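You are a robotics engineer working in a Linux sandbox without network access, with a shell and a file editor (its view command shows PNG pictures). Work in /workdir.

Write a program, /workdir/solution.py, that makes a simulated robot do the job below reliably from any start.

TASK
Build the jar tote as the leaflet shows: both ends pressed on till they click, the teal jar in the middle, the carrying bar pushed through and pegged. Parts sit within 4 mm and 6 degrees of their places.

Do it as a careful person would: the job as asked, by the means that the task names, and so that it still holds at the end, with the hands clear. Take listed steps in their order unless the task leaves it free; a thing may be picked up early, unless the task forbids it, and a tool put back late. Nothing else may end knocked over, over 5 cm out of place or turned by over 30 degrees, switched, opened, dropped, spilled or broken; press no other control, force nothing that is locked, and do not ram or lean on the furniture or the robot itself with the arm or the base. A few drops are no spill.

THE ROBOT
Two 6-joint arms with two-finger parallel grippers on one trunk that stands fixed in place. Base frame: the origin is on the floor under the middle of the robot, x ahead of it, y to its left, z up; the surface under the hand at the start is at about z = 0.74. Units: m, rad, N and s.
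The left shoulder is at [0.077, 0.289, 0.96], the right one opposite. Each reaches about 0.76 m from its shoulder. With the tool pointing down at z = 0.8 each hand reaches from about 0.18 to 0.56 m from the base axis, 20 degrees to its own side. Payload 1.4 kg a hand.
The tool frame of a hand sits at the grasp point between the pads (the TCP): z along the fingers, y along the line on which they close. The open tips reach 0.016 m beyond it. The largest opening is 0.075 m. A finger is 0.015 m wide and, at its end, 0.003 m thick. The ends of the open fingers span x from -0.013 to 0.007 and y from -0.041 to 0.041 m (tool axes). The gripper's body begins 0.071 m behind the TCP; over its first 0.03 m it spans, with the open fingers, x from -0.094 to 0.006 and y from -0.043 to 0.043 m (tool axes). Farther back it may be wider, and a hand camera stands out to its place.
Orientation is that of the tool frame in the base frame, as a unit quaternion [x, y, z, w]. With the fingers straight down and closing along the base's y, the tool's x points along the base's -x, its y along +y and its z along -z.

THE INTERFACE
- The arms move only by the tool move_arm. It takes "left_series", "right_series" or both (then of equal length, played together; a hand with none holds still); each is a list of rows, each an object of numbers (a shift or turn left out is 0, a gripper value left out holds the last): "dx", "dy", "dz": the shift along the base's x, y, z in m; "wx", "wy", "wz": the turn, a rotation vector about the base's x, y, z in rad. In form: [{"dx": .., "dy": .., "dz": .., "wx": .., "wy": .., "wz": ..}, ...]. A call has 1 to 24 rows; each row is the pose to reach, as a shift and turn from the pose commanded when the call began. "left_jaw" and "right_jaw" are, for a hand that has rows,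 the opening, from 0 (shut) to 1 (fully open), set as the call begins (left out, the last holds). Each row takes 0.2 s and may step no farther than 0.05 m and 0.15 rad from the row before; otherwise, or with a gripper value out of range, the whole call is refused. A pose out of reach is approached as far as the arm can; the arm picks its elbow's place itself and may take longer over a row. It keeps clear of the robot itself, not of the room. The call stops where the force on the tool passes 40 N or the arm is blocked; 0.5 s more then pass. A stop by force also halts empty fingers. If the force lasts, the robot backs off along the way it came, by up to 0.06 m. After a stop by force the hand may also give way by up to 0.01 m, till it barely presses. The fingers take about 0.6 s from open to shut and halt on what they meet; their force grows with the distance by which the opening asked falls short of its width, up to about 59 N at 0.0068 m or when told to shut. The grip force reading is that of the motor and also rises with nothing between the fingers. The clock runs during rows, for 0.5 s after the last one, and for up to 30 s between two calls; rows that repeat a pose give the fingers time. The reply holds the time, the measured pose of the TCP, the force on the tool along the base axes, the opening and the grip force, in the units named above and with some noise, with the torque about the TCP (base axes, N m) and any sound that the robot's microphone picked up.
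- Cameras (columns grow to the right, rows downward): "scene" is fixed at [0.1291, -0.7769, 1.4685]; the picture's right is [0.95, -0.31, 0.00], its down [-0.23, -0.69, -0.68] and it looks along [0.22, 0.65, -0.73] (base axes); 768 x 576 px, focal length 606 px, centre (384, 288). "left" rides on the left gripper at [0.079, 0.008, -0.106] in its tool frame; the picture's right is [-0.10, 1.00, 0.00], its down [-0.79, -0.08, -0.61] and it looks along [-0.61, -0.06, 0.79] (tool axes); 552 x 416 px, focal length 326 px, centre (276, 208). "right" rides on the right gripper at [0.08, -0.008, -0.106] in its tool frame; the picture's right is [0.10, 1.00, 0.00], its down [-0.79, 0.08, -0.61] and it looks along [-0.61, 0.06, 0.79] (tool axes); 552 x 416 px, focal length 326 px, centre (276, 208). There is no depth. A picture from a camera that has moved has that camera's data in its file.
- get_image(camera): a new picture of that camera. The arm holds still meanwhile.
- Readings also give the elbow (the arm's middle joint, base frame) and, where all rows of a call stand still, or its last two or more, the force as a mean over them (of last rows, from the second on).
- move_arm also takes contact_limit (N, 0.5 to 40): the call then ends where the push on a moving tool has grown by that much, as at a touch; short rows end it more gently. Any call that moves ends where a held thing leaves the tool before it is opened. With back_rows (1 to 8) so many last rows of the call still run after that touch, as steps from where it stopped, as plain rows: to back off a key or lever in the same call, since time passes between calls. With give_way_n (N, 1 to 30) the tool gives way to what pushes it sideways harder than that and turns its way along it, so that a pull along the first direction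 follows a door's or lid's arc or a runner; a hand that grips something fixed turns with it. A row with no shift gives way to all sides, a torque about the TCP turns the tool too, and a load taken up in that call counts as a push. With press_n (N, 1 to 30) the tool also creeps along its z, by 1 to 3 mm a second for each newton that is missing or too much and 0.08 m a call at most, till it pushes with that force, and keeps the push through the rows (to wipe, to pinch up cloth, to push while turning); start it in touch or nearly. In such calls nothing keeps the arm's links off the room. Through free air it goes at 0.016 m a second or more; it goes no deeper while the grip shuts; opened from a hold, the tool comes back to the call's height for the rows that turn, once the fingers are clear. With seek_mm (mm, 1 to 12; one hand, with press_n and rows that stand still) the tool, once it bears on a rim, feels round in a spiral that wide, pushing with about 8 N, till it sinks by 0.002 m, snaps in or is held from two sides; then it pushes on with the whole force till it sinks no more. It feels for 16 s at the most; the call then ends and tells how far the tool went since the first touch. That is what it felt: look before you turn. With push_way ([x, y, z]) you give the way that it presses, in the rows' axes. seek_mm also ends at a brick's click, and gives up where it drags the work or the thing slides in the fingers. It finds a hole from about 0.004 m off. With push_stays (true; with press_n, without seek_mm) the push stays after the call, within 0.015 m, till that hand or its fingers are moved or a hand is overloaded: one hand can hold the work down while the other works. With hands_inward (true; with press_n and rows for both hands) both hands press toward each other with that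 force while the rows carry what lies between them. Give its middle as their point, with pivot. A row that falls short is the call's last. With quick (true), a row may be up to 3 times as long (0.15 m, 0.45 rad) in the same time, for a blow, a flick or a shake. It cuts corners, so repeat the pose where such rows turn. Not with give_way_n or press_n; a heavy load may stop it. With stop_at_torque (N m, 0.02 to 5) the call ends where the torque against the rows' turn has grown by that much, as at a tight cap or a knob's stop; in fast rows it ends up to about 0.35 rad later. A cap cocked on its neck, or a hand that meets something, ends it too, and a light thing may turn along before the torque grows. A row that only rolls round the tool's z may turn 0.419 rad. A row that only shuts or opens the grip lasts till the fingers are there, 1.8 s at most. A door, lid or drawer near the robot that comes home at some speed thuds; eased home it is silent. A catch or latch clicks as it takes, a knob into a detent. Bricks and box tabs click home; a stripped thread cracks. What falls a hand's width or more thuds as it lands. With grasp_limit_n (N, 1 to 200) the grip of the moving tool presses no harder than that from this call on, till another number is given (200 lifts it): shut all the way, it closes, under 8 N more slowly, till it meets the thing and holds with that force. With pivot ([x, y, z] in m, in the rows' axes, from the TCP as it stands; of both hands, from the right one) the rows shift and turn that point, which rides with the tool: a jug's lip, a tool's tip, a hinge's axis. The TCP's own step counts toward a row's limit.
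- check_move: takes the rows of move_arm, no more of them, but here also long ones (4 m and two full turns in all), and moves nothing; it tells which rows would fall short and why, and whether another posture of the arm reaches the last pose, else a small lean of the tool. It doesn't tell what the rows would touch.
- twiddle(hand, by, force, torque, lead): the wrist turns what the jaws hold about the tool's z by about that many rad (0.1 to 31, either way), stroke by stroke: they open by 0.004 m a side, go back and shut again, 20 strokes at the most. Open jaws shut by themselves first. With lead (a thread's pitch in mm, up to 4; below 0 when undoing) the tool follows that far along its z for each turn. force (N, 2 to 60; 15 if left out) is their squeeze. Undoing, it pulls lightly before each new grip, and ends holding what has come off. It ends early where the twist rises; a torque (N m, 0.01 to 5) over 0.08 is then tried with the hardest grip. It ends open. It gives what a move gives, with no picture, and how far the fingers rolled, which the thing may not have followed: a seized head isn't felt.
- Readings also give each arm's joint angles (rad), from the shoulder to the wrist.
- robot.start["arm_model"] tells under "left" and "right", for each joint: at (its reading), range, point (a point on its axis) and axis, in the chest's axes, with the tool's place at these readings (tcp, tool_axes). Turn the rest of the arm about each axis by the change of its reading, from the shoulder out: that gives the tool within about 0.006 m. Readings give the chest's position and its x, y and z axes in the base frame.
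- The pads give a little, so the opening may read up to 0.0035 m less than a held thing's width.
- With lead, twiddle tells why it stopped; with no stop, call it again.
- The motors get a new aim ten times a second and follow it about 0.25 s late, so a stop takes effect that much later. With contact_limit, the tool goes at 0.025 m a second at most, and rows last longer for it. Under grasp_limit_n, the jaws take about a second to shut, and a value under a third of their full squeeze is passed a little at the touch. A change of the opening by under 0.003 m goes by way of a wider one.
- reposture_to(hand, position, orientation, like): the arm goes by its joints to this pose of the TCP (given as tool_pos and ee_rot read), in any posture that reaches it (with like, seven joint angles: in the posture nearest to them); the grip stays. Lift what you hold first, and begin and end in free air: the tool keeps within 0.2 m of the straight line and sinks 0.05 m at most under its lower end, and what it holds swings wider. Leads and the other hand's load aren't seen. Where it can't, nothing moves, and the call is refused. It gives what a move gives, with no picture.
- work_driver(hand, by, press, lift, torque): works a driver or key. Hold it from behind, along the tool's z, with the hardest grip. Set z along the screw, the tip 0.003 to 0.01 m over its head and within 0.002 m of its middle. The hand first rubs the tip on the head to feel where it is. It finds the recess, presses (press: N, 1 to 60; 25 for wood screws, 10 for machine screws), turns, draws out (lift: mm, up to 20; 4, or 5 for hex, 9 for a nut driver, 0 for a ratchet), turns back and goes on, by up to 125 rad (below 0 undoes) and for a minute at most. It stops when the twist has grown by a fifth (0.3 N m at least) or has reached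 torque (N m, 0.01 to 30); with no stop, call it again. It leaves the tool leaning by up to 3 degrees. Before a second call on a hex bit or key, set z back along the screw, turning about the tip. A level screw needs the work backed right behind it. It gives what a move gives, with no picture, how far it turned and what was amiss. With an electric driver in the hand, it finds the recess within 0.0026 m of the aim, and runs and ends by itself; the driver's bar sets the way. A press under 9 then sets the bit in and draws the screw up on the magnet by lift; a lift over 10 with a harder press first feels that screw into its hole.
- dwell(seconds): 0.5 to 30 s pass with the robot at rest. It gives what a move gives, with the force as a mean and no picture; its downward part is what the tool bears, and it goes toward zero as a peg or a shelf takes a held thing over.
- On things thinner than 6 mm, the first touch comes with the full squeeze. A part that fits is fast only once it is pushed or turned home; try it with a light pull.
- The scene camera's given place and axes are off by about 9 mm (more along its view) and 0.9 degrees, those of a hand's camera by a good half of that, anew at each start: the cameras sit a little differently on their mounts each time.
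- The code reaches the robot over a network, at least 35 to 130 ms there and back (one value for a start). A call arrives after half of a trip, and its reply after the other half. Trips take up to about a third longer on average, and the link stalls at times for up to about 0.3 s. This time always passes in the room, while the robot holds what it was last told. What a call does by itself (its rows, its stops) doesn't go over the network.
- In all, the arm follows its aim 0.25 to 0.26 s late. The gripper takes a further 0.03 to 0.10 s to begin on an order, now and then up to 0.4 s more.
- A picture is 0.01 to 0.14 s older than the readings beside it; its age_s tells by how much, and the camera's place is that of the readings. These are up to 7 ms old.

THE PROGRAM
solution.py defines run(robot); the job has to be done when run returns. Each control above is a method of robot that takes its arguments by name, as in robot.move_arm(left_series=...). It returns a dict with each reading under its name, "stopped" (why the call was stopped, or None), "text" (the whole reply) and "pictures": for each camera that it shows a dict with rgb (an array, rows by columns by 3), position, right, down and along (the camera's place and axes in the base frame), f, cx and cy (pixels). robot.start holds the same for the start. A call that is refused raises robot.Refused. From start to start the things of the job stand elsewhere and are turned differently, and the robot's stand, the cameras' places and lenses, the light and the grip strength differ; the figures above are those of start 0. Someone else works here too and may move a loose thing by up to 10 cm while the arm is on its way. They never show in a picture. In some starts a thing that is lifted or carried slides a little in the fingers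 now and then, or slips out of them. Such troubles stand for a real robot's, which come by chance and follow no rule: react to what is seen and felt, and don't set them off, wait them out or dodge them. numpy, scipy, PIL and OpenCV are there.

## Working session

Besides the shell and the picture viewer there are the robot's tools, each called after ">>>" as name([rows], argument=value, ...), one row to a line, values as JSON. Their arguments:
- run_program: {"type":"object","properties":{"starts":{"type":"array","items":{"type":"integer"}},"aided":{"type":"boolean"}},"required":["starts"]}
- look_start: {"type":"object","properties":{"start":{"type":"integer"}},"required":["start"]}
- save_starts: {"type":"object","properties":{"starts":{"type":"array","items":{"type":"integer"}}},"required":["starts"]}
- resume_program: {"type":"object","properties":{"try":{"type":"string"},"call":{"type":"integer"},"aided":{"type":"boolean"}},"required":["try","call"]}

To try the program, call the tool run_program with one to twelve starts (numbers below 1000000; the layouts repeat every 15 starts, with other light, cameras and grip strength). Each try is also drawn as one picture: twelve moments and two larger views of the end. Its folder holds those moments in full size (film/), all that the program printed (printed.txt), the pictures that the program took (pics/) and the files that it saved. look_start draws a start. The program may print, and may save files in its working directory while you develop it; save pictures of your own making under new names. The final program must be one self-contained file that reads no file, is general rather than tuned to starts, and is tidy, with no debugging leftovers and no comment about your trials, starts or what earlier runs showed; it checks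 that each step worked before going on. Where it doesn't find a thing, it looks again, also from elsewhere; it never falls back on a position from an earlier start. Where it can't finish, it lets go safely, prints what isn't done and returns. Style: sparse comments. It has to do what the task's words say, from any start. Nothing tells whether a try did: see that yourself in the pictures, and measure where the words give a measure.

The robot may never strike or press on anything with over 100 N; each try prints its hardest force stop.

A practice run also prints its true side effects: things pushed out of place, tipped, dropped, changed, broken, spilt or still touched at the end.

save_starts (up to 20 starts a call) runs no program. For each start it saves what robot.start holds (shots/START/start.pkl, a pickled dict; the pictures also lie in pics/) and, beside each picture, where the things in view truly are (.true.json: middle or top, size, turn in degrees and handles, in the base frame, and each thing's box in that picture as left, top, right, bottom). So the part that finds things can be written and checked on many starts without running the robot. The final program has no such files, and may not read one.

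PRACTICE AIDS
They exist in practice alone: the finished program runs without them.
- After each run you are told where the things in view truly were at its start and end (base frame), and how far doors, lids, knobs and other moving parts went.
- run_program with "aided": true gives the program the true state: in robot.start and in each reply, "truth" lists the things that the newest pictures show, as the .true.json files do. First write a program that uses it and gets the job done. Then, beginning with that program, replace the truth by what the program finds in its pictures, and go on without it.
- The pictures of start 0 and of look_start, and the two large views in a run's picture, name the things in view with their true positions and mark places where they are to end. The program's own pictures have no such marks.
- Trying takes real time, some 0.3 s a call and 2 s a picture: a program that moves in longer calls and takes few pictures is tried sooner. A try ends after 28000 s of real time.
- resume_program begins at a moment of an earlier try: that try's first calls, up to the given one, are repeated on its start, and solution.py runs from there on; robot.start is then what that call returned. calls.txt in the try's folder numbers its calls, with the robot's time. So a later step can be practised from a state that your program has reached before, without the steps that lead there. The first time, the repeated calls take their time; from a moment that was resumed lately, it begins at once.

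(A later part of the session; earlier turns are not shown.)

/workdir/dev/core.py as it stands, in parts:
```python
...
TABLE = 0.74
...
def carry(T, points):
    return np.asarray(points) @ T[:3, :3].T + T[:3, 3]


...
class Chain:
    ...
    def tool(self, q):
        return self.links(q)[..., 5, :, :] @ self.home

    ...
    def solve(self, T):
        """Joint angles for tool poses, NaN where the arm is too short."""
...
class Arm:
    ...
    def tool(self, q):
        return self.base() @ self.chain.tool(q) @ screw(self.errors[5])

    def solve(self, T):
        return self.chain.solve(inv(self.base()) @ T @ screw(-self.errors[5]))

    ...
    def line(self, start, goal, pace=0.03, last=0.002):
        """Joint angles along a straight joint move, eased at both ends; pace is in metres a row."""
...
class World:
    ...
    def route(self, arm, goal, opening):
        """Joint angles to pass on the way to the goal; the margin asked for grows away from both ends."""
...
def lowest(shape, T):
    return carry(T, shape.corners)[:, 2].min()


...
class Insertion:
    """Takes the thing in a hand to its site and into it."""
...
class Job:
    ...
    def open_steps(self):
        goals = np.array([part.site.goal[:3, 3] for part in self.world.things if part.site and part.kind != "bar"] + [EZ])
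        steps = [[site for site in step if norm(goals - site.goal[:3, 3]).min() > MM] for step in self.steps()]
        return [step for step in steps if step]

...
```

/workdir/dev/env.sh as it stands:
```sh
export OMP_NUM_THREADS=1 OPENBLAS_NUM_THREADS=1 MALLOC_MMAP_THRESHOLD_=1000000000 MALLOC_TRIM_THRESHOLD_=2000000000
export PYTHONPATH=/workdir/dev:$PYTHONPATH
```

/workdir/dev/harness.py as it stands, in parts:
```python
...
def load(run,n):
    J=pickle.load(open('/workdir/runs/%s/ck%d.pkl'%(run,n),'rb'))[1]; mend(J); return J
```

>>> run_program(starts=[202,208,209,210,211,212,213,214], aided=true)

```text
start 202: the program ran to its end; ended at 854 s after 445 calls; force stops 0; side effects: none; picture: runs/033_start202/film.png
truly, at the start (base frame, m): tote floor middle [0.368, 0.015, 0.751], turned -88.0 degrees; turned peg middle [0.39, -0.306, 0.766], turned 72.0 degrees; turned peg middle [0.213, -0.256, 0.766], turned 147.0 degrees; side slat middle [0.591, -0.016, 0.754], turned -82.0 degrees; side slat middle [0.527, 0.064, 0.754], turned -83.0 degrees; side slat middle [0.246, 0.156, 0.754], turned -94.0 degrees; side slat middle [0.305, 0.392, 0.754], turned 98.0 degrees; painted jar middle [0.535, -0.219, 0.77], turned 97.0 degrees; painted jar middle [0.28, -0.214, 0.77], turned -10.0 degrees; painted jar middle [0.444, -0.239, 0.77], turned -130.0 degrees; carrying bar middle [0.398, -0.147, 0.748], turned 0.0 degrees; tote end middle [0.427, 0.333, 0.833], turned -79.0 degrees; tote end middle [0.441, 0.264, 0.833], turned -79.0 degrees; slotted stand middle [0.434, 0.299, 0.758], turned -79.0 degrees; peg block middle [0.295, -0.305, 0.754], turned -90.0 degrees; leaflet middle [0.729, 0.033, 0.873], turned -90.0 degrees
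truly, at the end (base frame, m): tote floor middle [0.369, 0.015, 0.751], turned -88.0 degrees; turned peg middle [0.375, -0.116, 0.91], turned -140.0 degrees; turned peg middle [0.366, 0.146, 0.91], turned 161.0 degrees; side slat middle [0.325, 0.014, 0.808], turned -88.0 degrees; side slat middle [0.412, 0.016, 0.808], turned -88.0 degrees; side slat middle [0.411, 0.017, 0.78], turned -88.0 degrees; side slat middle [0.326, 0.013, 0.78], turned -88.0 degrees; painted jar middle [0.366, 0.084, 0.782], turned -170.0 degrees; painted jar middle [0.369, 0.014, 0.782], turned 70.0 degrees; painted jar middle [0.371, -0.054, 0.782], turned -44.0 degrees; carrying bar middle [0.369, 0.015, 0.897], turned -88.0 degrees; tote end middle [0.365, 0.13, 0.838], turned 92.0 degrees; tote end middle [0.373, -0.1, 0.838], turned -88.0 degrees; small pink t-shirt middle [0.372, -0.506, 0.766]; slotted stand middle [0.434, 0.299, 0.758], turned -79.0 degrees; peg block middle [0.295, -0.305, 0.754], turned -90.0 degrees
445 UNDONE [] troubles 0 MB 149

start 208: the program ran to its end; ended at 827 s after 425 calls; force stops 0; side effects: none; picture: runs/033_start208/film.png
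truly, at the start (base frame, m): tote floor middle [0.414, -0.052, 0.751], turned -96.0 degrees; turned peg middle [0.318, -0.104, 0.766], turned 61.0 degrees; turned peg middle [0.269, -0.244, 0.766], turned -54.0 degrees; side slat middle [0.512, -0.026, 0.754], turned 93.0 degrees; side slat middle [0.594, 0.042, 0.754], turned -80.0 degrees; side slat middle [0.311, 0.169, 0.754], turned 93.0 degrees; side slat middle [0.367, 0.233, 0.754], turned -85.0 degrees; painted jar middle [0.524, -0.309, 0.77], turned 27.0 degrees; painted jar middle [0.32, -0.307, 0.77], turned 12.0 degrees; painted jar middle [0.417, -0.315, 0.77], turned 2.0 degrees; carrying bar middle [0.461, -0.239, 0.748], turned -4.0 degrees; tote end middle [0.48, 0.252, 0.833], turned -96.0 degrees; tote end middle [0.473, 0.182, 0.833], turned -96.0 degrees; slotted stand middle [0.477, 0.217, 0.758], turned -96.0 degrees; peg block middle [0.345, -0.405, 0.754], turned -90.0 degrees
truly, at the end (base frame, m): tote floor middle [0.414, -0.05, 0.751], turned -95.0 degrees; turned peg middle [0.426, 0.081, 0.91], turned 44.0 degrees; turned peg middle [0.403, -0.181, 0.91], turned -44.0 degrees; side slat middle [0.457, -0.054, 0.808], turned 85.0 degrees; side slat middle [0.371, -0.046, 0.808], turned -95.0 degrees; side slat middle [0.457, -0.054, 0.78], turned 85.0 degrees; side slat middle [0.372, -0.047, 0.78], turned -95.0 degrees; painted jar middle [0.419, 0.016, 0.782], turned -169.0 degrees; painted jar middle [0.415, -0.051, 0.782], turned 76.0 degrees; painted jar middle [0.407, -0.116, 0.782], turned -168.0 degrees; carrying bar middle [0.415, -0.049, 0.897], turned -95.0 degrees; tote end middle [0.425, 0.064, 0.838], turned -96.0 degrees; tote end middle [0.404, -0.165, 0.838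], turned -95.0 degrees; peg block middle [0.345, -0.405, 0.754], turned -90.0 degrees; slotted stand middle [0.476, 0.215, 0.758], turned -96.0 degrees; small pink t-shirt middle [0.422, -0.606, 0.766]
425 UNDONE [] troubles 0 MB 149

start 209: the program ran to its end; ended at 881 s after 436 calls; force stops 0; side effects: none; picture: runs/033_start209/film.png
truly, at the start (base frame, m): tote floor middle [0.422, -0.08, 0.751], turned -90.0 degrees; turned peg middle [0.35, -0.337, 0.766], turned 25.0 degrees; turned peg middle [0.399, -0.284, 0.766], turned 71.0 degrees; side slat middle [0.304, -0.05, 0.754], turned 91.0 degrees; side slat middle [0.522, -0.068, 0.754], turned -82.0 degrees; side slat middle [0.302, 0.252, 0.754], turned -94.0 degrees; side slat middle [0.443, 0.25, 0.754], turned 100.0 degrees; painted jar middle [0.544, -0.342, 0.77], turned 20.0 degrees; painted jar middle [0.296, -0.294, 0.77], turned -91.0 degrees; painted jar middle [0.462, -0.36, 0.77], turned -34.0 degrees; carrying bar middle [0.45, -0.245, 0.748], turned 0.0 degrees; tote end middle [0.567, 0.265, 0.833], turned -86.0 degrees; tote end middle [0.572, 0.195, 0.833], turned -86.0 degrees; peg block middle [0.345, -0.405, 0.754], turned -90.0 degrees; leaflet middle [0.714, -0.1, 0.873], turned -89.0 degrees; slotted stand middle [0.57, 0.23, 0.758], turned -86.0 degrees
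truly, at the end (base frame, m): tote floor middle [0.422, -0.079, 0.751], turned -90.0 degrees; turned peg middle [0.42, -0.211, 0.91], turned 175.0 degrees; turned peg middle [0.423, 0.052, 0.91], turned 99.0 degrees; side slat middle [0.464, -0.079, 0.78], turned 90.0 degrees; side slat middle [0.378, -0.079, 0.808], turned 90.0 degrees; side slat middle [0.378, -0.079, 0.78], turned 90.0 degrees; side slat middle [0.465, -0.079, 0.808], turned 90.0 degrees; painted jar middle [0.421, -0.146, 0.782], turned 10.0 degrees; painted jar middle [0.422, -0.079, 0.782], turned -78.0 degrees; painted jar middle [0.423, -0.011, 0.782], turned 110.0 degrees; carrying bar middle [0.422, -0.079, 0.897], turned -91.0 degrees; tote end middle [0.422, 0.036, 0.838], turned -90.0 degrees; tote end middle [0.421, -0.194, 0.838], turned -90.0 degrees; peg block middle [0.345, -0.405, 0.754], turned -90.0 degrees; small pink t-shirt middle [0.422, -0.606, 0.766]; slotted stand middle [0.569, 0.23, 0.758], turned -86.0 degrees
436 UNDONE [] troubles 0 MB 150

start 210: the program ran to its end; ended at 954 s after 462 calls; force stops 0; side effects: none; picture: runs/033_start210/film.png
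truly, at the start (base frame, m): tote floor middle [0.384, -0.024, 0.751], turned -91.0 degrees; turned peg middle [0.24, -0.507, 0.766], turned 113.0 degrees; turned peg middle [0.31, -0.492, 0.766], turned 152.0 degrees; side slat middle [0.481, -0.038, 0.754], turned -93.0 degrees; side slat middle [0.293, 0.004, 0.754], turned -90.0 degrees; side slat middle [0.237, 0.205, 0.754], turned -94.0 degrees; side slat middle [0.396, 0.268, 0.754], turned 96.0 degrees; painted jar middle [0.447, -0.324, 0.77], turned -41.0 degrees; painted jar middle [0.257, -0.313, 0.77], turned 3.0 degrees; painted jar middle [0.33, -0.315, 0.77], turned -101.0 degrees; carrying bar middle [0.402, -0.235, 0.748], turned -5.0 degrees; tote end middle [0.519, 0.258, 0.833], turned -99.0 degrees; tote end middle [0.508, 0.189, 0.833], turned -99.0 degrees; slotted stand middle [0.513, 0.224, 0.758], turned -99.0 degrees; peg block middle [0.295, -0.405, 0.754], turned -90.0 degrees; leaflet middle [0.713, 0.013, 0.873], turned -87.0 degrees
truly, at the end (base frame, m): tote floor middle [0.383, -0.024, 0.751], turned -91.0 degrees; turned peg middle [0.386, 0.109, 0.91], turned -157.0 degrees; turned peg middle [0.383, -0.154, 0.91], turned -51.0 degrees; side slat middle [0.426, -0.024, 0.808], turned -91.0 degrees; side slat middle [0.34, -0.022, 0.78], turned -91.0 degrees; side slat middle [0.426, -0.025, 0.78], turned -91.0 degrees; side slat middle [0.34, -0.023, 0.808], turned 89.0 degrees; painted jar middle [0.385, 0.045, 0.782], turned 65.0 degrees; painted jar middle [0.383, -0.023, 0.782], turned 21.0 degrees; painted jar middle [0.382, -0.092, 0.782], turned 38.0 degrees; carrying bar middle [0.384, -0.023, 0.897], turned -91.0 degrees; tote end middle [0.381, -0.139,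 0.838], turned -91.0 degrees; tote end middle [0.385, 0.091, 0.838], turned -91.0 degrees; peg block middle [0.295, -0.405, 0.754], turned -90.0 degrees; small pink t-shirt middle [0.372, -0.606, 0.766]; slotted stand middle [0.513, 0.224, 0.758], turned -99.0 degrees
293 TROUBLE the bar's first end cannot be seen going in
462 UNDONE [] troubles 1 MB 153

start 211: the program ran to its end; ended at 2275 s after 891 calls; force stops 0; side effects: none; picture: runs/033_start211/film.png
truly, at the start (base frame, m): tote floor middle [0.439, -0.076, 0.751], turned -82.0 degrees; turned peg middle [0.328, -0.275, 0.766], turned 73.0 degrees; turned peg middle [0.282, -0.466, 0.766], turned -100.0 degrees; side slat middle [0.576, -0.059, 0.754], turned -89.0 degrees; side slat middle [0.62, -0.039, 0.754], turned -92.0 degrees; side slat middle [0.294, 0.154, 0.754], turned 87.0 degrees; side slat middle [0.353, 0.271, 0.754], turned 94.0 degrees; painted jar middle [0.592, -0.336, 0.77], turned 25.0 degrees; painted jar middle [0.329, -0.33, 0.77], turned 2.0 degrees; painted jar middle [0.484, -0.337, 0.77], turned 36.0 degrees; carrying bar middle [0.463, -0.24, 0.748], turned 1.0 degrees; tote end middle [0.517, 0.255, 0.833], turned -53.0 degrees; tote end middle [0.559, 0.199, 0.833], turned -53.0 degrees; peg block middle [0.345, -0.405, 0.754], turned -90.0 degrees; slotted stand middle [0.538, 0.227, 0.758], turned -53.0 degrees
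truly, at the end (base frame, m): tote floor middle [0.439, -0.075, 0.751], turned -82.0 degrees; turned peg middle [0.42, 0.054, 0.91], turned 88.0 degrees; turned peg middle [0.459, -0.205, 0.91], turned -31.0 degrees; side slat middle [0.397, -0.081, 0.808], turned -82.0 degrees; side slat middle [0.482, -0.069, 0.808], turned -82.0 degrees; side slat middle [0.482, -0.069, 0.78], turned 98.0 degrees; side slat middle [0.397, -0.082, 0.78], turned -81.0 degrees; painted jar middle [0.448, -0.143, 0.782], turned 23.0 degrees; painted jar middle [0.439, -0.075, 0.782], turned 113.0 degrees; painted jar middle [0.43, -0.009, 0.782], turned 162.0 degrees; carrying bar middle [0.439, -0.075, 0.897], turned -81.0 degrees; tote end middle [0.456, -0.189, 0.838], turned -82.0 degrees; tote end middle [0.423, 0.038, 0.838], turned -82.0 degrees; peg block middle [0.345, -0.405, 0.754], turned -90.0 degrees; small pink t-shirt middle [0.422, -0.606, 0.766]; slotted stand middle [0.537, 0.228, 0.758], turned -53.0 degrees
311 TROUBLE no slat was in sight
313 TROUBLE no hand can take the slat
496 TROUBLE no slat was in sight
551 TROUBLE no slat was in sight
660 TROUBLE the right arm was stopped: stopped in row 12 (right hand): the held thing left the tool; t
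891 UNDONE [] troubles 5 MB 225

start 212: the program ran to its end; ended at 1045 s after 514 calls; force stops 0; side effects: none; picture: runs/033_start212/film.png
truly, at the start (base frame, m): tote floor middle [0.411, -0.065, 0.751], turned -98.0 degrees; turned peg middle [0.264, -0.322, 0.766], turned 137.0 degrees; turned peg middle [0.299, -0.486, 0.766], turned 41.0 degrees; side slat middle [0.526, -0.049, 0.754], turned -81.0 degrees; side slat middle [0.597, -0.046, 0.754], turned -86.0 degrees; side slat middle [0.279, 0.177, 0.754], turned -92.0 degrees; side slat middle [0.421, 0.22, 0.754], turned -83.0 degrees; painted jar middle [0.506, -0.341, 0.77], turned 32.0 degrees; painted jar middle [0.321, -0.298, 0.77], turned 6.0 degrees; painted jar middle [0.421, -0.304, 0.77], turned -2.0 degrees; carrying bar middle [0.464, -0.24, 0.748], turned 0.0 degrees; tote end middle [0.53, 0.246, 0.833], turned -72.0 degrees; tote end middle [0.552, 0.179, 0.833], turned -72.0 degrees; peg block middle [0.345, -0.405, 0.754], turned -90.0 degrees; slotted stand middle [0.541, 0.213, 0.758], turned -72.0 degrees
truly, at the end (base frame, m): tote floor middle [0.41, -0.062, 0.751], turned -98.0 degrees; turned peg middle [0.43, 0.067, 0.91], turned 123.0 degrees; turned peg middle [0.391, -0.195, 0.91], turned 101.0 degrees; side slat middle [0.453, -0.068, 0.78], turned -98.0 degrees; side slat middle [0.452, -0.068, 0.808], turned -98.0 degrees; side slat middle [0.368, -0.056, 0.78], turned -98.0 degrees; side slat middle [0.367, -0.055, 0.808], turned -98.0 degrees; painted jar middle [0.399, -0.131, 0.782], turned -141.0 degrees; painted jar middle [0.409, -0.061, 0.782], turned -93.0 degrees; painted jar middle [0.419, 0.006, 0.782], turned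 124.0 degrees; carrying bar middle [0.41, -0.064, 0.897], turned -98.0 degrees; tote end middle [0.427, 0.052, 0.838], turned -99.0 degrees; tote end middle [0.393, -0.176, 0.838], turned -98.0 degrees; peg block middle [0.345, -0.405, 0.754], turned -90.0 degrees; small pink t-shirt middle [0.422, -0.606, 0.766]; slotted stand middle [0.541, 0.213, 0.758], turned -72.0 degrees
239 TROUBLE the right arm was stopped: stopped in row 10 (right hand): the held thing left the tool; t
277 TROUBLE the right arm was stopped: stopped in row 10 (right hand): the held thing left the tool; t
318 TROUBLE the right arm was stopped: stopped in row 9 (right hand): the held thing left the tool; th
514 UNDONE [] troubles 3 MB 152

start 213: the program ran to its end; ended at 855 s after 423 calls; force stops 0; side effects: none; picture: runs/033_start213/film.png
truly, at the start (base frame, m): tote floor middle [0.454, -0.069, 0.751], turned -87.0 degrees; turned peg middle [0.329, -0.458, 0.766], turned 49.0 degrees; turned peg middle [0.348, -0.393, 0.772], turned 9.0 degrees; side slat middle [0.555, -0.078, 0.754], turned -86.0 degrees; side slat middle [0.599, -0.042, 0.754], turned -87.0 degrees; side slat middle [0.326, 0.135, 0.754], turned 102.0 degrees; side slat middle [0.532, 0.343, 0.754], turned -14.0 degrees; painted jar middle [0.561, -0.305, 0.77], turned 49.0 degrees; painted jar middle [0.331, -0.308, 0.77], turned -32.0 degrees; painted jar middle [0.445, -0.321, 0.77], turned 31.0 degrees; carrying bar middle [0.418, -0.243, 0.748], turned 1.0 degrees; tote end middle [0.555, 0.226, 0.833], turned -107.0 degrees; tote end middle [0.534, 0.16, 0.833], turned -107.0 degrees; small pink t-shirt middle [0.422, -0.606, 0.766]; peg block middle [0.322, -0.397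, 0.754], turned -81.0 degrees; slotted stand middle [0.545, 0.193, 0.758], turned -107.0 degrees
truly, at the end (base frame, m): tote floor middle [0.453, -0.069, 0.751], turned -87.0 degrees; turned peg middle [0.445, 0.063, 0.91], turned -110.0 degrees; turned peg middle [0.461, -0.2, 0.91], turned 64.0 degrees; side slat middle [0.496, -0.066, 0.78], turned -87.0 degrees; side slat middle [0.496, -0.067, 0.808], turned -87.0 degrees; side slat middle [0.41, -0.07, 0.78], turned 93.0 degrees; side slat middle [0.41, -0.07, 0.808], turned -87.0 degrees; painted jar middle [0.456, -0.137, 0.782], turned -110.0 degrees; painted jar middle [0.453, -0.068, 0.782], turned -17.0 degrees; painted jar middle [0.448, 0.0, 0.782], turned 142.0 degrees; carrying bar middle [0.453, -0.068, 0.897], turned 93.0 degrees; tote end middle [0.447, 0.046, 0.838], turned -87.0 degrees; tote end middle [0.46, -0.184, 0.838], turned -87.0 degrees; peg block middle [0.321, -0.396, 0.754], turned -80.0 degrees; small pink t-shirt middle [0.422, -0.606, 0.766]; slotted stand middle [0.543, 0.19, 0.758], turned -107.0 degrees
423 UNDONE [] troubles 0 MB 148

start 214: the program ran to its end; ended at 2576 s after 785 calls; force stops 0; side effects: tt end0 on the floor; picture: runs/033_start214/film.png
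truly, at the start (base frame, m): tote floor middle [0.384, 0.016, 0.751], turned -128.0 degrees; turned peg middle [0.266, -0.309, 0.766], turned 137.0 degrees; turned peg middle [0.273, -0.195, 0.766], turned 57.0 degrees; side slat middle [0.551, 0.039, 0.754], turned -83.0 degrees; side slat middle [0.596, 0.052, 0.754], turned -90.0 degrees; side slat middle [0.301, 0.316, 0.754], turned -82.0 degrees; side slat middle [0.417, 0.303, 0.754], turned -93.0 degrees; painted jar middle [0.51, -0.255, 0.77], turned -29.0 degrees; painted jar middle [0.327, -0.214, 0.77], turned -10.0 degrees; painted jar middle [0.406, -0.233, 0.77], turned -2.0 degrees; carrying bar middle [0.45, -0.146, 0.748], turned -1.0 degrees; tote end middle [0.521, 0.389, 0.833], turned -92.0 degrees; tote end middle [0.519, 0.319, 0.833], turned -92.0 degrees; peg block middle [0.345, -0.305, 0.754], turned -90.0 degrees; small pink t-shirt middle [0.422, -0.506, 0.766]; slotted stand middle [0.52, 0.354, 0.758], turned -92.0 degrees
truly, at the end (base frame, m): tote floor middle [0.384, 0.016, 0.751], turned -128.0 degrees; turned peg middle [0.266, -0.309, 0.766], turned 137.0 degrees; turned peg middle [0.273, -0.195, 0.766], turned 57.0 degrees; side slat middle [0.551, 0.039, 0.754], turned -83.0 degrees; side slat middle [0.596, 0.052, 0.754], turned -90.0 degrees; side slat middle [0.301, 0.316, 0.754], turned -82.0 degrees; side slat middle [0.417, 0.303, 0.754], turned -93.0 degrees; painted jar middle [0.51, -0.255, 0.77], turned -29.0 degrees; painted jar middle [0.327, -0.214, 0.77], turned -10.0 degrees; painted jar middle [0.406, -0.233, 0.77], turned -2.0 degrees; carrying bar middle [0.45, -0.146, 0.748], turned -1.0 degrees; tote end middle [0.184, 0.225, 0.036], turned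 51.0 degrees; tote end middle [0.313, -0.074, 0.838], turned -128.0 degrees; small pink t-shirt middle [0.422, -0.506, 0.766]; peg block middle [0.345, -0.305, 0.754], turned -90.0 degrees; slotted stand middle [0.52, 0.354, 0.758], turned -92.0 degrees
66 TROUBLE the left arm was stopped: stopped in row 3 (left hand): the held thing left the tool; the 
234 TROUBLE no end was in sight
237 TROUBLE no hand can take the end
311 TROUBLE no hand can take the end
405 TROUBLE the end is not where it was
612 TROUBLE no end was in sight
698 TROUBLE no end was in sight
784 CRASH Traceback (most recent call last):
  File "solution.py", line 16, in run
    if J.advance(): break
       ~~~~~~~~~^^
  File "/workdir/dev/core.py", line 2500, in advance
    self.fill(steps[0])
    ~~~~~~~~~^^^^^^^^^^
  File "/workdir/dev/core.py", line 2448, in fill
    return self.fetch(sites)
           ~~~~~~~~~~^^^^^^^
  File "/workdir/dev/core.py", line 2429, in fetch
    self.scout.search(self.world.arms[1], 3)
    ~~~~~~~~~~~~~~~~~^^^^^^^^^^^^^^^^^^^^^^^
  File "/workdir/dev/core.py", line 1711, in search
    self.scan(camera, 1 + again)
    ~~~~~~~~~^^^^^^^^^^^^^^^^^^^
  File "/workdir/dev/core.py", line 1670, in scan
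    self.discover(view, camera, kind, effort, ease)
    ~~~~~~~~~~~~~^^^^^^^^^^^^^^^^^^^^^^^^^^^^^^^^^^
  File "/workdir/dev/core.py", line 1606, in discover
    for merit, sighting, place, askew in self.candidates(view, camera, kind, effort):
                                         ~~~~~~~~~~~~~~~^^^^^^^^^^^^^^^^^^^^^^^^^^^^
  File "/workdir/dev/core.py", line 1565, in candidates
    for place, sunk in places + [(place, False) for place in self.guesses(view, eye, kind, effort)]:
                                                             ~~~~~~~~~~~~^^^^^^^^^^^^^^^^^^^^^^^^^
  File "/workdir/dev/core.py", line 1558, in guesses
    view.guesses(shape, rest, eye, anywhere if i > 3 else bare, world.rng)[:STOCK.get(kind, 1) + 3]]
    ~~~~~~~~~~~~^^^^^^^^^^^^^^^^^^^^^^^^^^^^^^^^^^^^^^^^^^^^^^^^^^^^^^^^^^
  File "/workdir/dev/core.py", line 716, in guesses
    main = np.bincount(paints[dots[:, 2] < 0.045]).argmax()
ValueError: attempt to get argmax of an empty sequence

785 UNDONE ['end', 'lower slat', 'lower slat', 'upper slat', 'upper slat', 'jar', 'teal jar', 'jar',  troubles 7 MB 203
```

```bash
cd /workdir/runs; sed -n 1,200p 033_start214/live.txt | cut -c1-200 | awk '/\[(4[0-9]|5[0-9]|6[0-9]|7[0-9]|2[0-9]|3[0-9]) /' | tail -60; sed -n 55,72p 033_start214/calls.txt | cut -c1-250
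```

```text
[27 t55 c15] lacking [] 0.53 (np.float64(0.6450000000000004), np.float64(0.06000000000000072))
[27 t55 c15] == checkpoint 
[27 t55 c15] holes 4 [ 0. -0.  1.]
[27 t55 c15] plan end 0.4111 left [  0.   0. 163.] [ 0.   -0.34 -0.94] tip 0
[29 t59 c15] look left sta+0.88/0.9/159 end+*0.90/0.2/124 end+0.97/0.5/127
[29 t59 c15] confirm [0.54 0.68 0.09]
[31 t62 c15] look left sta+0.89/0.9/212 end+*0.90/0.4/148 end+0.97/0.5/156
[31 t62 c15] confirm [-0.32 -0.04 -0.47]
[32 t64 c15] at grasp [-1.   0.5 -0.5  0.1  0.2  0.2]
[33 t66 c15] width 0.0154
[35 t69 c16] look left sta+0.85/0.9/169 end+*0.92/0.3/169 end+0.96/0.5/136
[35 t69 c16] hold [-1.4 -0.9  0.   0.3 -0.3 -0. ]
[35 t69 c16] == checkpoint 0
[35 t69 c16] holes 4 [ 0. -0.  1.]
[38 t76 c16] look left flo+*1.04/0.8/204 bar+0.79/0.5/126 end+*0.95/0.6/169 sla+0.95/0.8/135 sla+1.02/0.9/63
[38 t76 c16]    hover [[0.5, -3.3, -3.9], [0.5, -3.3, -4.1]] tilt [-0.2  0.   0.1] sd 1.10  F [ 0.6 -0.6  0. ]
[40 t78 c17] look left flo+*1.03/0.7/216 bar+0.77/0.5/127 end+*0.92/0.6/167 sla+0.97/0.8/133 sla+1.04/0.9/58
[40 t78 c18] watch 24 [0.29 0.34 0.35 0.36]
[42 t84 c18] look right flo+*0.98/0.6/289 bar+1.00/0.9/78 end+*0.98/0.6/222 sla+1.01/0.9/175 sla+1.00/0.9/57
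[42 t84 c18]    view [[-0.4, -3.7, -2.9], [-0.3, -3.7, -3.5]] tilt [-0.9  0.3 -0.1] sd 0.24  F [-0.8 -0.8 -0.3]
[42 t84 c18]    high [[-0.4, -3.7, -2.9], [-0.3, -3.7, -3.5]] tilt [-0.9  0.3 -0.1] sd 0.24  F [-0.8 -0.8 -0.3]
[43 t87 c18]    near [[-0.9, -2.5, -0.6], [-0.9, -2.5, -1.1]] tilt [-0.7  0.3  0. ] sd 0.61  F [ 2.5 -3.1  0.1]
[45 t90 c18]    near [[0.9, 0.2, 1.1], [0.9, 0.2, 1.1]] tilt [ 0.  -0.2 -0. ] sd 0.78  F [ 2.2 -3.   0.2]
[46 t90 c19] look right flo+*0.99/0.7/232 bar+0.98/1.0/78 end+*0.95/0.6/231 sla+1.01/0.9/174 sla+1.03/0.9/55
[46 t90 c19]    seen [[0.7, -0.1, 0.7], [0.7, -0.1, 0.7]] tilt [ 0.  -0.1 -0.1] sd 0.30  F [ 2.2 -3.   0.2]
[47 t92 c19]    in [[-0.5, 0.1, -2.0], [-0.5, 0.1, -2.1]] tilt [-0.   0.1  0.1] sd 0.67  F [ 0.8 -1.2 -0.2]
[48 t94 c19]    >>  snap 
[48 t94 c19]    press 4 [[0.0, -0.7, -0.8], [0.0, -0.7, -0.9]] tilt [-0.2  0.  -0. ] sd 0.86  F [ 0.3 -1.1  7.6]
[52 t99 c19] look left flo+*1.03/0.8/188 bar+0.81/0.5/127 end+*0.89/0.6/140 sla+0.97/0.8/136 sla+1.01/0.9/60
[53 t99 c20] look right flo+*0.99/0.6/240 bar+1.01/1.0/77 end+*0.92/0.6/198 sla+1.01/0.9/171 sla+0.97/0.9/55
[53 t99 c20] left [-0.  -0.  -0.1  0.   0.   0. ] 0 True
[53 t99 c20] == checkpoint 1
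[53 t99 c20] holes 4 [ 0. -0.  1.]
[53 t99 c20] plan end 0.4111 left [  0.   0. 163.] [ 0.   -0.34 -0.94] tip 0
[57 t111 c20] look left sta+0.97/0.8/231 end+*0.94/0.6/117
[57 t111 c20] confirm [-0.01  0.69 -0.6 ]
[59 t114 c20] look left sta+0.96/0.8/286 end+*0.92/0.5/144
[59 t114 c20] confirm [-0.69  0.41 -0.66]
[61 t118 c20] at grasp [-0.9  0.   1.   0.1  0.1 -0. ]
[62 t119 c20] width 0.0157
[64 t122 c21] look left sta+0.95/0.8/249 end+*0.92/0.4/169
[64 t122 c21] hold [-2.1  0.2  1.4 -0.1 -0.6 -0.1]
[64 t122 c21] == checkpoint 2
[64 t122 c21] holes 4 [ 0. -0.  1.]
[66 t128 c21]    >> stopped in row 3 (left hand): the held thing left the tool; the commanded pose is now the measured one thud 
[66 t128 c21] TROUBLE the left arm was stopped: stopped in row 3 (left hand): the held thing left the tool; the commanded pose is now the measured one
[66 t128 c21] == checkpoint 3
[66 t128 c21] lost end [0.45 0.11 0.89]
55 109.8 s move_arm
56 111.0 s move_arm
57 111.1 s get_image
58 113.9 s move_arm
59 114.0 s get_image
60 116.2 s move_arm
61 117.5 s move_arm
62 119.2 s move_arm
63 122.3 s move_arm
64 122.3 s get_image
65 127.4 s move_arm
66 128.5 s move_arm
67 131.9 s move_arm
68 132.0 s get_image
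69 138.3 s move_arm
70 138.4 s get_image
71 143.5 s move_arm
72 143.6 s get_image
```

View /workdir/runs/033_start214/film.png

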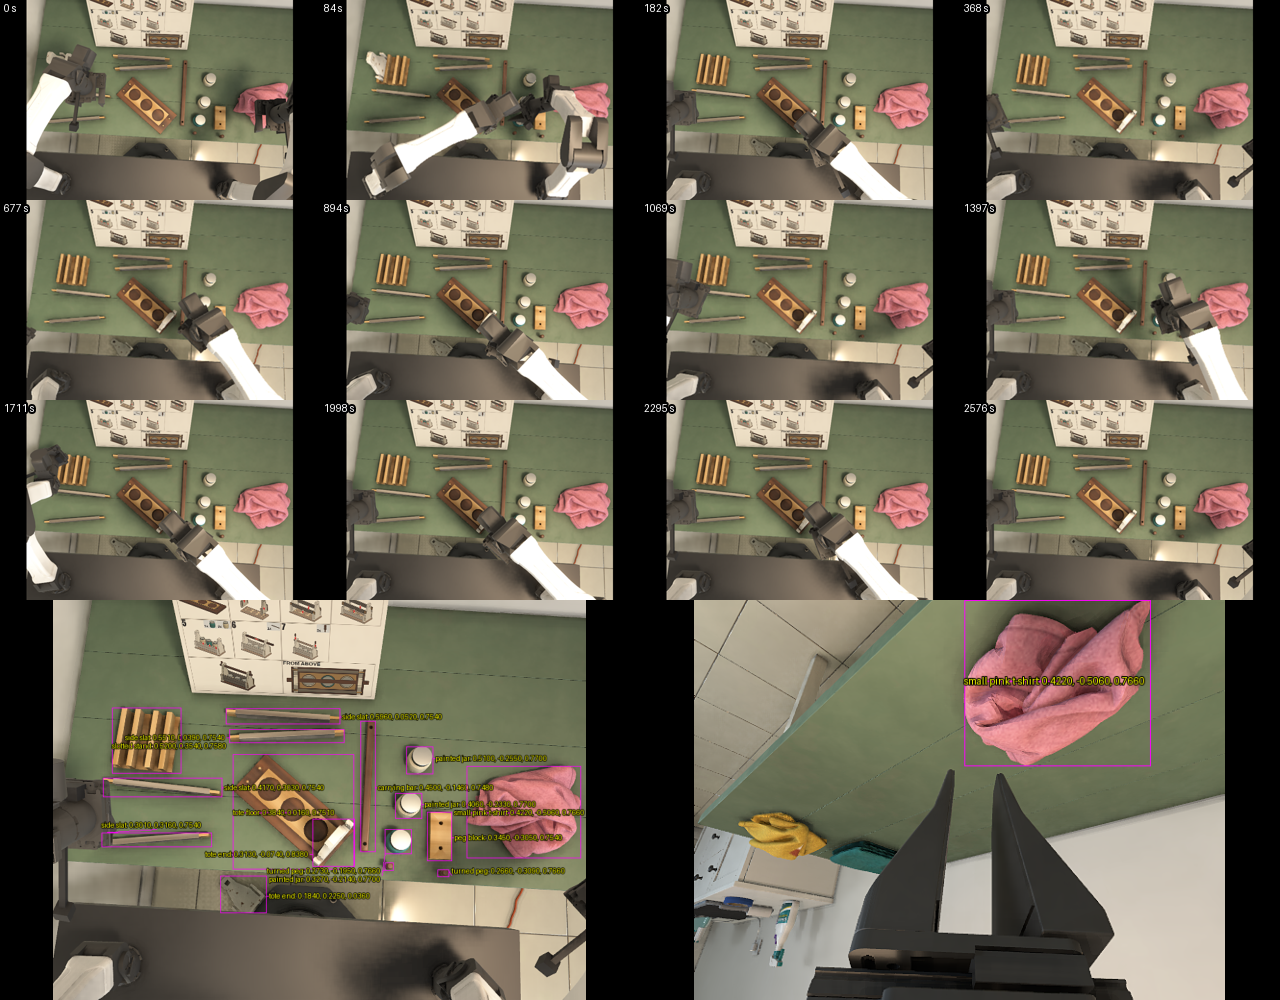

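```bash
cd /workdir/dev; . ./env.sh; cat > t_path.py <<'EOF'
import sys,pickle
from harness import *
run,ck,lo,hi=sys.argv[1],int(sys.argv[2]),int(sys.argv[3]),int(sys.argv[4])
J=load(run,ck); w=J.world
class R: pass
arm=[a for a in w.arms if a.held][0]
site=J.open_steps()[0][0]
import core; core.B=None; core.trace=lambda *a:None
ins=Insertion(J.fitter,arm,site)
way=w.route(arm,arm.solve(ins.tool(site.hover)),arm.opening)
legs=[arm.line(a,b,last=0.008) for a,b in zip(way[:-2],way[1:-1])]+[arm.line(*way[-2:])]
path=np.concatenate(legs)
print(len(way),len(path))
for q in path:
    T=arm.tool(q)@arm.held.place
    print(carry(T,arm.held.shape.middle).round(3), '%.3f'%(lowest(arm.held.shape,T)-TABLE), T[:3,2], q)
EOF
python t_path.py 033_start214 64 0 0
```

```text
3 25
[0.52 0.38 0.87] 0.048 [ 0.01 -0.    1.  ] [ 0.18  0.63 -0.48 -0.46 -0.07 -0.21]
[0.52 0.37 0.88] 0.054 [ 0.01 -0.    1.  ] [ 0.16  0.62 -0.48 -0.45 -0.07 -0.21]
[0.52 0.36 0.89] 0.061 [ 0. -0.  1.] [ 0.13  0.6  -0.48 -0.43 -0.07 -0.21]
[0.51 0.33 0.9 ] 0.075 [ 0. -0.  1.] [ 0.07  0.56 -0.48 -0.4  -0.07 -0.21]
[0.5  0.3  0.92] 0.089 [ 0. -0.  1.] [ 0.01  0.52 -0.47 -0.37 -0.07 -0.21]
[0.49 0.27 0.93] 0.103 [ 0. -0.  1.] [-0.05  0.48 -0.46 -0.33 -0.07 -0.21]
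[0.47 0.25 0.94] 0.116 [ 0. -0.  1.] [-0.12  0.44 -0.46 -0.3  -0.07 -0.21]
[0.46 0.23 0.95] 0.129 [ 0. -0.  1.] [-0.18  0.4  -0.45 -0.26 -0.07 -0.21]
[0.44 0.2  0.97] 0.141 [ 0. -0.  1.] [-0.24  0.36 -0.45 -0.23 -0.07 -0.21]
[0.42 0.18 0.98] 0.153 [ 0. -0.  1.] [-0.3   0.32 -0.44 -0.19 -0.08 -0.2 ]
[0.4  0.17 0.99] 0.164 [ 0. -0.  1.] [-0.36  0.28 -0.44 -0.16 -0.08 -0.2 ]
[0.38 0.16 1.  ] 0.173 [ 0. -0.  1.] [-0.41  0.24 -0.44 -0.13 -0.08 -0.2 ]
[0.37 0.15 1.  ] 0.177 [ 0. -0.  1.] [-0.44  0.23 -0.43 -0.11 -0.08 -0.2 ]
[0.37 0.15 1.01] 0.180 [0. 0. 1.] [-0.45  0.22 -0.43 -0.1  -0.08 -0.2 ]
[0.37 0.14 1.  ] 0.175 [0. 0. 1.] [-0.46  0.23 -0.43 -0.12 -0.08 -0.2 ]
[0.38 0.14 0.99] 0.167 [0. 0. 1.] [-0.46  0.25 -0.42 -0.15 -0.08 -0.2 ]
[0.39 0.13 0.98] 0.153 [0. 0. 1.] [-0.46  0.28 -0.4  -0.2  -0.08 -0.2 ]
[0.41 0.12 0.96] 0.130 [0. 0. 1.] [-0.46  0.34 -0.38 -0.28 -0.08 -0.2 ]
[0.43 0.12 0.93] 0.106 [0. 0. 1.] [-0.46  0.39 -0.35 -0.36 -0.08 -0.2 ]
[0.44 0.11 0.91] 0.083 [0. 0. 1.] [-0.46  0.44 -0.33 -0.43 -0.08 -0.2 ]
[0.45 0.11 0.89] 0.068 [0. 0. 1.] [-0.46  0.47 -0.32 -0.48 -0.08 -0.2 ]
[0.45 0.1  0.89] 0.060 [0. 0. 1.] [-0.46  0.49 -0.31 -0.5  -0.08 -0.2 ]
[0.45 0.1  0.88] 0.055 [0. 0. 1.] [-0.46  0.5  -0.31 -0.52 -0.08 -0.2 ]
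[0.46 0.1  0.88] 0.052 [0. 0. 1.] [-0.46  0.51 -0.3  -0.53 -0.08 -0.2 ]
[0.46 0.1  0.88] 0.050 [0. 0. 1.] [-0.46  0.51 -0.3  -0.53 -0.08 -0.2 ]
```

```bash
cd /workdir/runs; ls 033_start214/film | head -20; for s in 211 212; do grep -n "TROUBLE\|lost\|>> stopped" 033_start$s/live.txt | cut -c1-220; done
```

```text
00_0s.png
01_84s.png
02_182s.png
03_368s.png
04_677s.png
05_894s.png
06_1069s.png
07_1397s.png
08_1711s.png
09_1998s.png
10_2295s.png
11_2576s.png
257:[311 t726 c171] TROUBLE no slat was in sight
264:[313 t736 c177] TROUBLE no hand can take the slat
363:[496 t1410 c525] TROUBLE no slat was in sight
397:[551 t1588 c579] TROUBLE no slat was in sight
510:[660 t1814 c615]    >> stopped in row 12 (right hand): the held thing left the tool; the commanded pose is now the measured one thud 
511:[660 t1814 c615] TROUBLE the right arm was stopped: stopped in row 12 (right hand): the held thing left the tool; the commanded pose is now the measured one
513:[660 t1814 c615] lost jar [ 0.34 -0.07  0.91]
249:[239 t490 c66]    >> stopped in row 10 (right hand): the held thing left the tool; the commanded pose is now the measured one {'stopped in row 10 (right hand)': 'the held thing left the tool; the commanded pose is no
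250:[239 t490 c66] TROUBLE the right arm was stopped: stopped in row 10 (right hand): the held thing left the tool; the commanded pose is now the measured one
252:[239 t490 c66] lost teal jar [ 0.32 -0.3   0.81]
290:[277 t569 c76]    >> stopped in row 10 (right hand): the held thing left the tool; the commanded pose is now the measured one {'stopped in row 10 (right hand)': 'the held thing left the tool; the commanded pose is no
291:[277 t569 c76] TROUBLE the right arm was stopped: stopped in row 10 (right hand): the held thing left the tool; the commanded pose is now the measured one
293:[277 t569 c76] lost jar [ 0.51 -0.34  0.81]
333:[318 t656 c86]    >> stopped in row 9 (right hand): the held thing left the tool; the commanded pose is now the measured one {'stopped in row 9 (right hand)': 'the held thing left the tool; the commanded pose is now 
334:[318 t656 c86] TROUBLE the right arm was stopped: stopped in row 9 (right hand): the held thing left the tool; the commanded pose is now the measured one
336:[318 t656 c86] lost bar [ 0.47 -0.24  0.79]
```

```bash
cd /workdir/runs; grep -v "look \|near\|seen\|high\|  in \|watch\|view\|hover" 033_start211/live.txt | sed -n 1,150p | cut -c1-190
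```

```text
[3 t7 c2] found floor [ 0.44 -0.09  0.75] [ 0. -0.  1.] 0.90 0.67 340 merit 0.09 0
[3 t7 c4] found slat [0.37 0.27 0.75] [-0. -0.  1.] 0.88 0.78 89 merit 0.10 0
[3 t7 c4] found bar [ 0.46 -0.25  0.75] [-0.  0.  1.] 1.04 0.91 124 merit 0.12 0
[3 t7 c4] found jar [ 0.47 -0.35  0.77] [ 0. -0.  1.] 0.97 0.86 65 merit 0.05 0
[5 t12 c6] found full stand [0.54 0.22 0.83] [ 0. -0.  1.] 0.85 0.88 248 merit -0.00 0
[5 t12 c6] found slat [0.3  0.15 0.75] [0. 0. 1.] 0.97 0.80 128 merit 0.13 0
[5 t12 c6] found slat [ 0.58 -0.06  0.75] [-0. -0.  1.] 0.80 0.89 143 merit 0.02 0
[7 t17 c8] found teal jar [ 0.33 -0.33  0.77] [-0. -0.  1.] 0.86 0.74 104 merit 0.08 0
[7 t17 c9] found peg [ 0.33 -0.28  0.77] [0. 0. 1.] 0.91 0.70 32 merit 0.09 0
[8 t17 c11] found block [ 0.34 -0.41  0.75] [0. 0. 1.] 0.86 0.88 68 merit 0.08 0
[8 t17 c11] found jar [ 0.59 -0.34  0.77] [ 0. -0.  1.] 1.03 0.96 51 merit 0.11 0
[8 t17 c11] found peg [ 0.28 -0.47  0.77] [-0.  0.  1.] 1.00 0.68 23 merit 0.13 0
[59 t138 c42] found stand [0.54 0.23 0.76] [0. 0. 1.] 0.91 0.92 131 merit -0.01 0
[59 t138 c46] found slat [0.51 0.4  0.76] [-0.13  0.88  0.46] 0.80 0.76 76 merit 0.02 1
[63 t153 c47] verified slat 0 1 25.93 [0.51 0.4  0.76] [-0.13  0.88  0.46]
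[80 t208 c76] found slat [ 0.55 -0.05  0.78] [-0.03  0.93  0.36] 0.82 0.80 82 merit 0.02 0.25
[90 t241 c80] verified slat 1 2 0.6976 [ 0.58 -0.07  0.76] [0.03 0.94 0.33]
[102 t285 c101] lacking ['slat'] 0.43 (np.float64(0.6190000000000003), np.float64(-0.04999999999999938))
[102 t285 c101] == checkpoint 
[102 t285 c101] holes 4 [0. 0. 1.]
[102 t285 c101] plan end 1.208 left [  0.   0. 146.] [ 0.77  0.   -0.64] tip 0
[105 t295 c101] confirm [0.83 1.12 0.17]
[107 t298 c102] confirm [-0.01  0.31  1.32]
[108 t300 c102] at grasp [-0.1 -0.4 -0.4  0.1  0.4 -0. ]
[109 t302 c102] width 0.0437
[111 t305 c102] hold [-1.1  0.8  0.  -0.3 -0.5  0.2]
[111 t305 c102] == checkpoint 0
[111 t305 c102] holes 4 [0. 0. 1.]
[114 t314 c102]    wide end 0.28 271 -> 0.94 248 [-1.3 -6.6  0.8  0.1  0.2 -0.4]
[130 t340 c104]    >>  snap 
[130 t340 c104]    press 4 [[-0.7, -1.1, -1.8], [-0.7, -1.1, -1.9]] tilt [-0.2  0.1 -0. ] sd 0.81  F [-1.   1.7  5. ]
[135 t347 c105] left [ 0.  -0.1 -0.   0.  -0.1  0. ] 0 True
[135 t347 c105] == checkpoint 1
[135 t347 c105] holes 4 [0. 0. 1.]
[135 t347 c105] plan end 0.25 left [  0.   0. 146.] [ 0.5   0.   -0.87] tip 0
[140 t360 c106] confirm [0.04 0.44 0.12]
[142 t363 c106] confirm [0.14 0.25 0.24]
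[145 t368 c106] at grasp [-0.3 -0.6  1.3 -0.2  0.  -0.2]
[146 t369 c106] width 0.0434
[148 t372 c106] hold [ 1.7  0.5  0.8 -0.4  0.5 -0.2]
[148 t372 c106] == checkpoint 2
[148 t372 c106] holes 4 [0. 0. 1.]
[167 t400 c108]    >>  snap 
[167 t400 c108]    press 4 [[-1.4, 0.0, -0.7], [-1.5, 0.0, -0.6]] tilt [0.1 0.2 0.1] sd 0.76  F [ 1.4 -1.9  3.1]
[171 t406 c108] left [-0.  0. -0.  0.  0.  0.] 0 True
[171 t406 c108] == checkpoint 3
[171 t406 c108] holes 4 [0. 0. 1.]
[171 t406 c113] plan lower slat 0.5159 right [-45.   0.  14.] [ 0.17  0.   -0.98] tip 0
[176 t424 c113] confirm [ 0.28 -0.58 -0.1 ]
[178 t426 c113] confirm [-0.41 -0.1   0.34]
[179 t429 c113] at grasp [-0.8 -0.6  0.3 -0.2  0.   0.1]
[180 t430 c113] width 0.0109
[182 t433 c114] hold [-0.2 -0.3  0.3  0.2  0.5  0.1]
[182 t433 c114] == checkpoint 4
[182 t433 c114] holes 4 [0. 0. 1.]
[200 t466 c118] left [-0.9 -0.2  0.  -0.1 -0.   0.1] 0 True
[200 t466 c118] == checkpoint 5
[200 t466 c118] holes 4 [0. 0. 1.]
[200 t466 c119] plan lower slat 0.781 left [-45.   0.  14.] [ 0.17  0.   -0.98] tip 0
[206 t485 c119] confirm [ 0.69 -1.25  0.59]
[208 t488 c119] confirm [ 0.41 -0.36 -0.55]
[209 t490 c119] at grasp [ 0.4  0.1  0.1 -0.  -0.3  0. ]
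[210 t492 c119] width 0.0113
[212 t495 c120] hold [ 1.5 -0.4 -1.4  0.1  0.6  0.3]
[212 t495 c120] == checkpoint 6
[212 t495 c120] holes 4 [0. 0. 1.]
[235 t543 c124] left [-0.   0.   0.   0.2  0.   0. ] 0 True
[235 t543 c124] == checkpoint 7
[235 t543 c124] holes 4 [0. 0. 1.]
[235 t543 c126] plan upper slat 2.305 right [-45.   0.  14.] [ 0.  0. -1.] tip -15
[240 t559 c126] confirm [ 0.02  0.13 -0.43]
[242 t562 c127] confirm [ 0.26 -0.58 -0.33]
[246 t568 c127] at grasp [-0.  -0.1  0.3  0.1 -0.1 -0.2]
[247 t570 c127] width 0.0112
[249 t572 c127] hold [-0.7  0.   3.2  0.   0.7 -0.1]
[249 t572 c127] == checkpoint 8
[249 t572 c127] holes 4 [0. 0. 1.]
[270 t607 c131] left [-0.7 -0.5  0.   0.1 -0.  -0.1] 0 True
[270 t607 c131] == checkpoint 9
[270 t607 c131] holes 4 [0. 0. 1.]
[302 t694 c167] found slat [ 0.62 -0.04  0.75] [-0.07  0.98  0.19] 0.81 0.86 100 merit 0.02 1
[311 t726 c171] verified slat 2 0 0.4927 [ 0.63 -0.04  0.75] [-0.04  0.97  0.24]
[311 t726 c171] TROUBLE no slat was in sight
[311 t726 c171] == checkpoint 10
[311 t726 c171] holes 4 [0. 0. 1.]
[311 t726 c176] plan upper slat inf left [-90.   0.  14.] [ 0.64  0.   -0.77] tip 0
[313 t736 c177] verified slat 0 1 0.4959 [ 0.63 -0.04  0.75] [-0.04  0.97  0.24]
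[313 t736 c177] TROUBLE no hand can take the slat
[313 t736 c177] == checkpoint 11
[345 t821 c212] found slat [ 0.57 -0.05  0.8 ] [-0.27  0.9   0.35] 0.81 0.75 79 merit -0.00 1
[348 t834 c214] verified slat 0 1 13.73 [ 0.57 -0.05  0.8 ] [-0.27  0.9   0.35]
[353 t853 c221]    wide slat 0.78 103 -> 0.90 92 [ 1.4 -0.5 -1.2  0.7  2.   0.7]
[356 t867 c236] found slat [ 0.56 -0.08  0.81] [ 0.11 -0.12  0.99] 0.74 0.75 117 merit -0.04 1
[358 t878 c237] verified slat 0 1 13.21 [ 0.56 -0.08  0.81] [ 0.11 -0.12  0.99]
[372 t934 c270] found slat [0.38 0.43 0.75] [-0.01  0.01  1.  ] 0.77 0.49 113 merit -0.01 0.25
[375 t948 c270] verified slat 0 1 9.307 [0.38 0.43 0.75] [-0.01  0.01  1.  ]
[408 t1088 c353] holes 4 [ 0. -0.  1.]
[445 t1196 c404] found slat [ 0.58 -0.09  0.8 ] [-0.42 -0.14  0.9 ] 0.88 0.85 77 merit 0.09 1
[448 t1214 c406] verified slat 0 1 21.91 [ 0.58 -0.09  0.8 ] [-0.42 -0.14  0.9 ]
[476 t1325 c465]    wide slat 0.80 99 -> 0.91 100 [ 1.4 -1.1 -2.7  2.6  0.   1.9]
[496 t1410 c525] TROUBLE no slat was in sight
[496 t1410 c525] == checkpoint 12
[496 t1410 c525] holes 4 [ 0. -0.  1.]
[528 t1503 c559] found slat [0.48 0.39 0.77] [-0.01  0.89 -0.46] 0.90 0.80 65 merit -0.02 1
[533 t1523 c560] verified slat 0 1 37.57 [0.48 0.39 0.77] [-0.01  0.89 -0.46]
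[536 t1529 c566] found slat [ 0.6  -0.05  0.77] [-0.18  0.84 -0.51] 0.84 0.83 98 merit 0.06 1
[541 t1553 c567] verified slat 0 1 12.02 [ 0.6  -0.05  0.77] [-0.18  0.84 -0.51]
[545 t1562 c576] found slat [ 0.61 -0.05  0.76] [-0.02 -0.02  1.  ] 0.98 0.90 100 merit 0.02 1
[551 t1588 c579] verified slat 2 0 0.3895 [ 0.62 -0.04  0.75] [-0. -0.  1.]
[551 t1588 c579] TROUBLE no slat was in sight
[551 t1588 c579] == checkpoint 13
[551 t1588 c579] holes 4 [ 0. -0.  1.]
[551 t1588 c584] plan upper slat 9.049 right [-45.   0.  14.] [ 0.17  0.   -0.98] tip -35
[554 t1600 c585] confirm [-0.79  0.61 -0.3 ]
[556 t1602 c585] confirm [-0.08  0.04 -0.3 ]
[557 t1605 c585] at grasp [ 1.1  0.1  0.2  0.  -0.1 -0.1]
[558 t1607 c585] width 0.0113
[560 t1609 c585] hold [-0.1  0.1  5.8 -0.3 -0.9 -0.1]
[560 t1609 c585] == checkpoint 14
[560 t1609 c585] holes 4 [ 0. -0.  1.]
[577 t1638 c589] left [-0.2 -0.2  0.   0.7  0.   0.1] 0 True
[577 t1638 c589] == checkpoint 15
[577 t1638 c589] holes 4 [ 0. -0.  1.]
[577 t1638 c591] plan jar 1.936 right [ 0.  0. 56.] [ 0.64  0.   -0.77] tip 0
[581 t1650 c591] confirm [ 0.7   0.25 -0.76]
[583 t1653 c591] confirm [ 0.3  -0.19 -0.29]
[584 t1656 c591] at grasp [ 0.2 -0.3  0.4  0.2 -0.3  0.2]
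[585 t1657 c591] width 0.042
[587 t1660 c592] hold [ 2.6  0.4 -0.2 -0.5  1.   0.3]
[587 t1660 c592] == checkpoint 16
[587 t1660 c592] holes 4 [ 0. -0.  1.]
[603 t1689 c595] left [ 1.1  0.1  0.  -0.  -0.1  0. ] 0 True
[603 t1689 c595] == checkpoint 17
[603 t1689 c595] holes 4 [ 0. -0.  1.]
[603 t1689 c596] plan teal jar 0.02778 right [ 0.  0. 56.] [ 0.17  0.   -0.98] tip 0
[607 t1704 c597] confirm [0.44 0.52 0.07]
[609 t1706 c597] confirm [-0.07 -0.18 -0.08]
[611 t1710 c597] at grasp [-0.9  0.7 -0.2 -0.1 -0.1  0.1]
[612 t1712 c597] width 0.0415
[614 t1715 c597] hold [-1.1  0.2 -0.  -0.3 -0.2  0.1]
[614 t1715 c597] == checkpoint 18
[614 t1715 c597] holes 4 [ 0. -0.  1.]
[629 t1742 c602] left [-0.4 -0.5  0.1  0.   0.1  0. ] 0 True
[629 t1742 c602] == checkpoint 19
[629 t1742 c602] holes 4 [ 0. -0.  1.]
[629 t1742 c602] plan jar 3.08 right [ 0.  0. 56.] [-0.17  0.   -0.98] tip 0
[633 t1756 c603] confirm [-0.21 -1.08 -0.23]
[635 t1758 c603] confirm [ 0.04 -1.45 -0.66]
[639 t1764 c603] at grasp [-0.2 -0.1 -0.9  0.   0.   0. ]
[640 t1765 c603] width 0.0427
```

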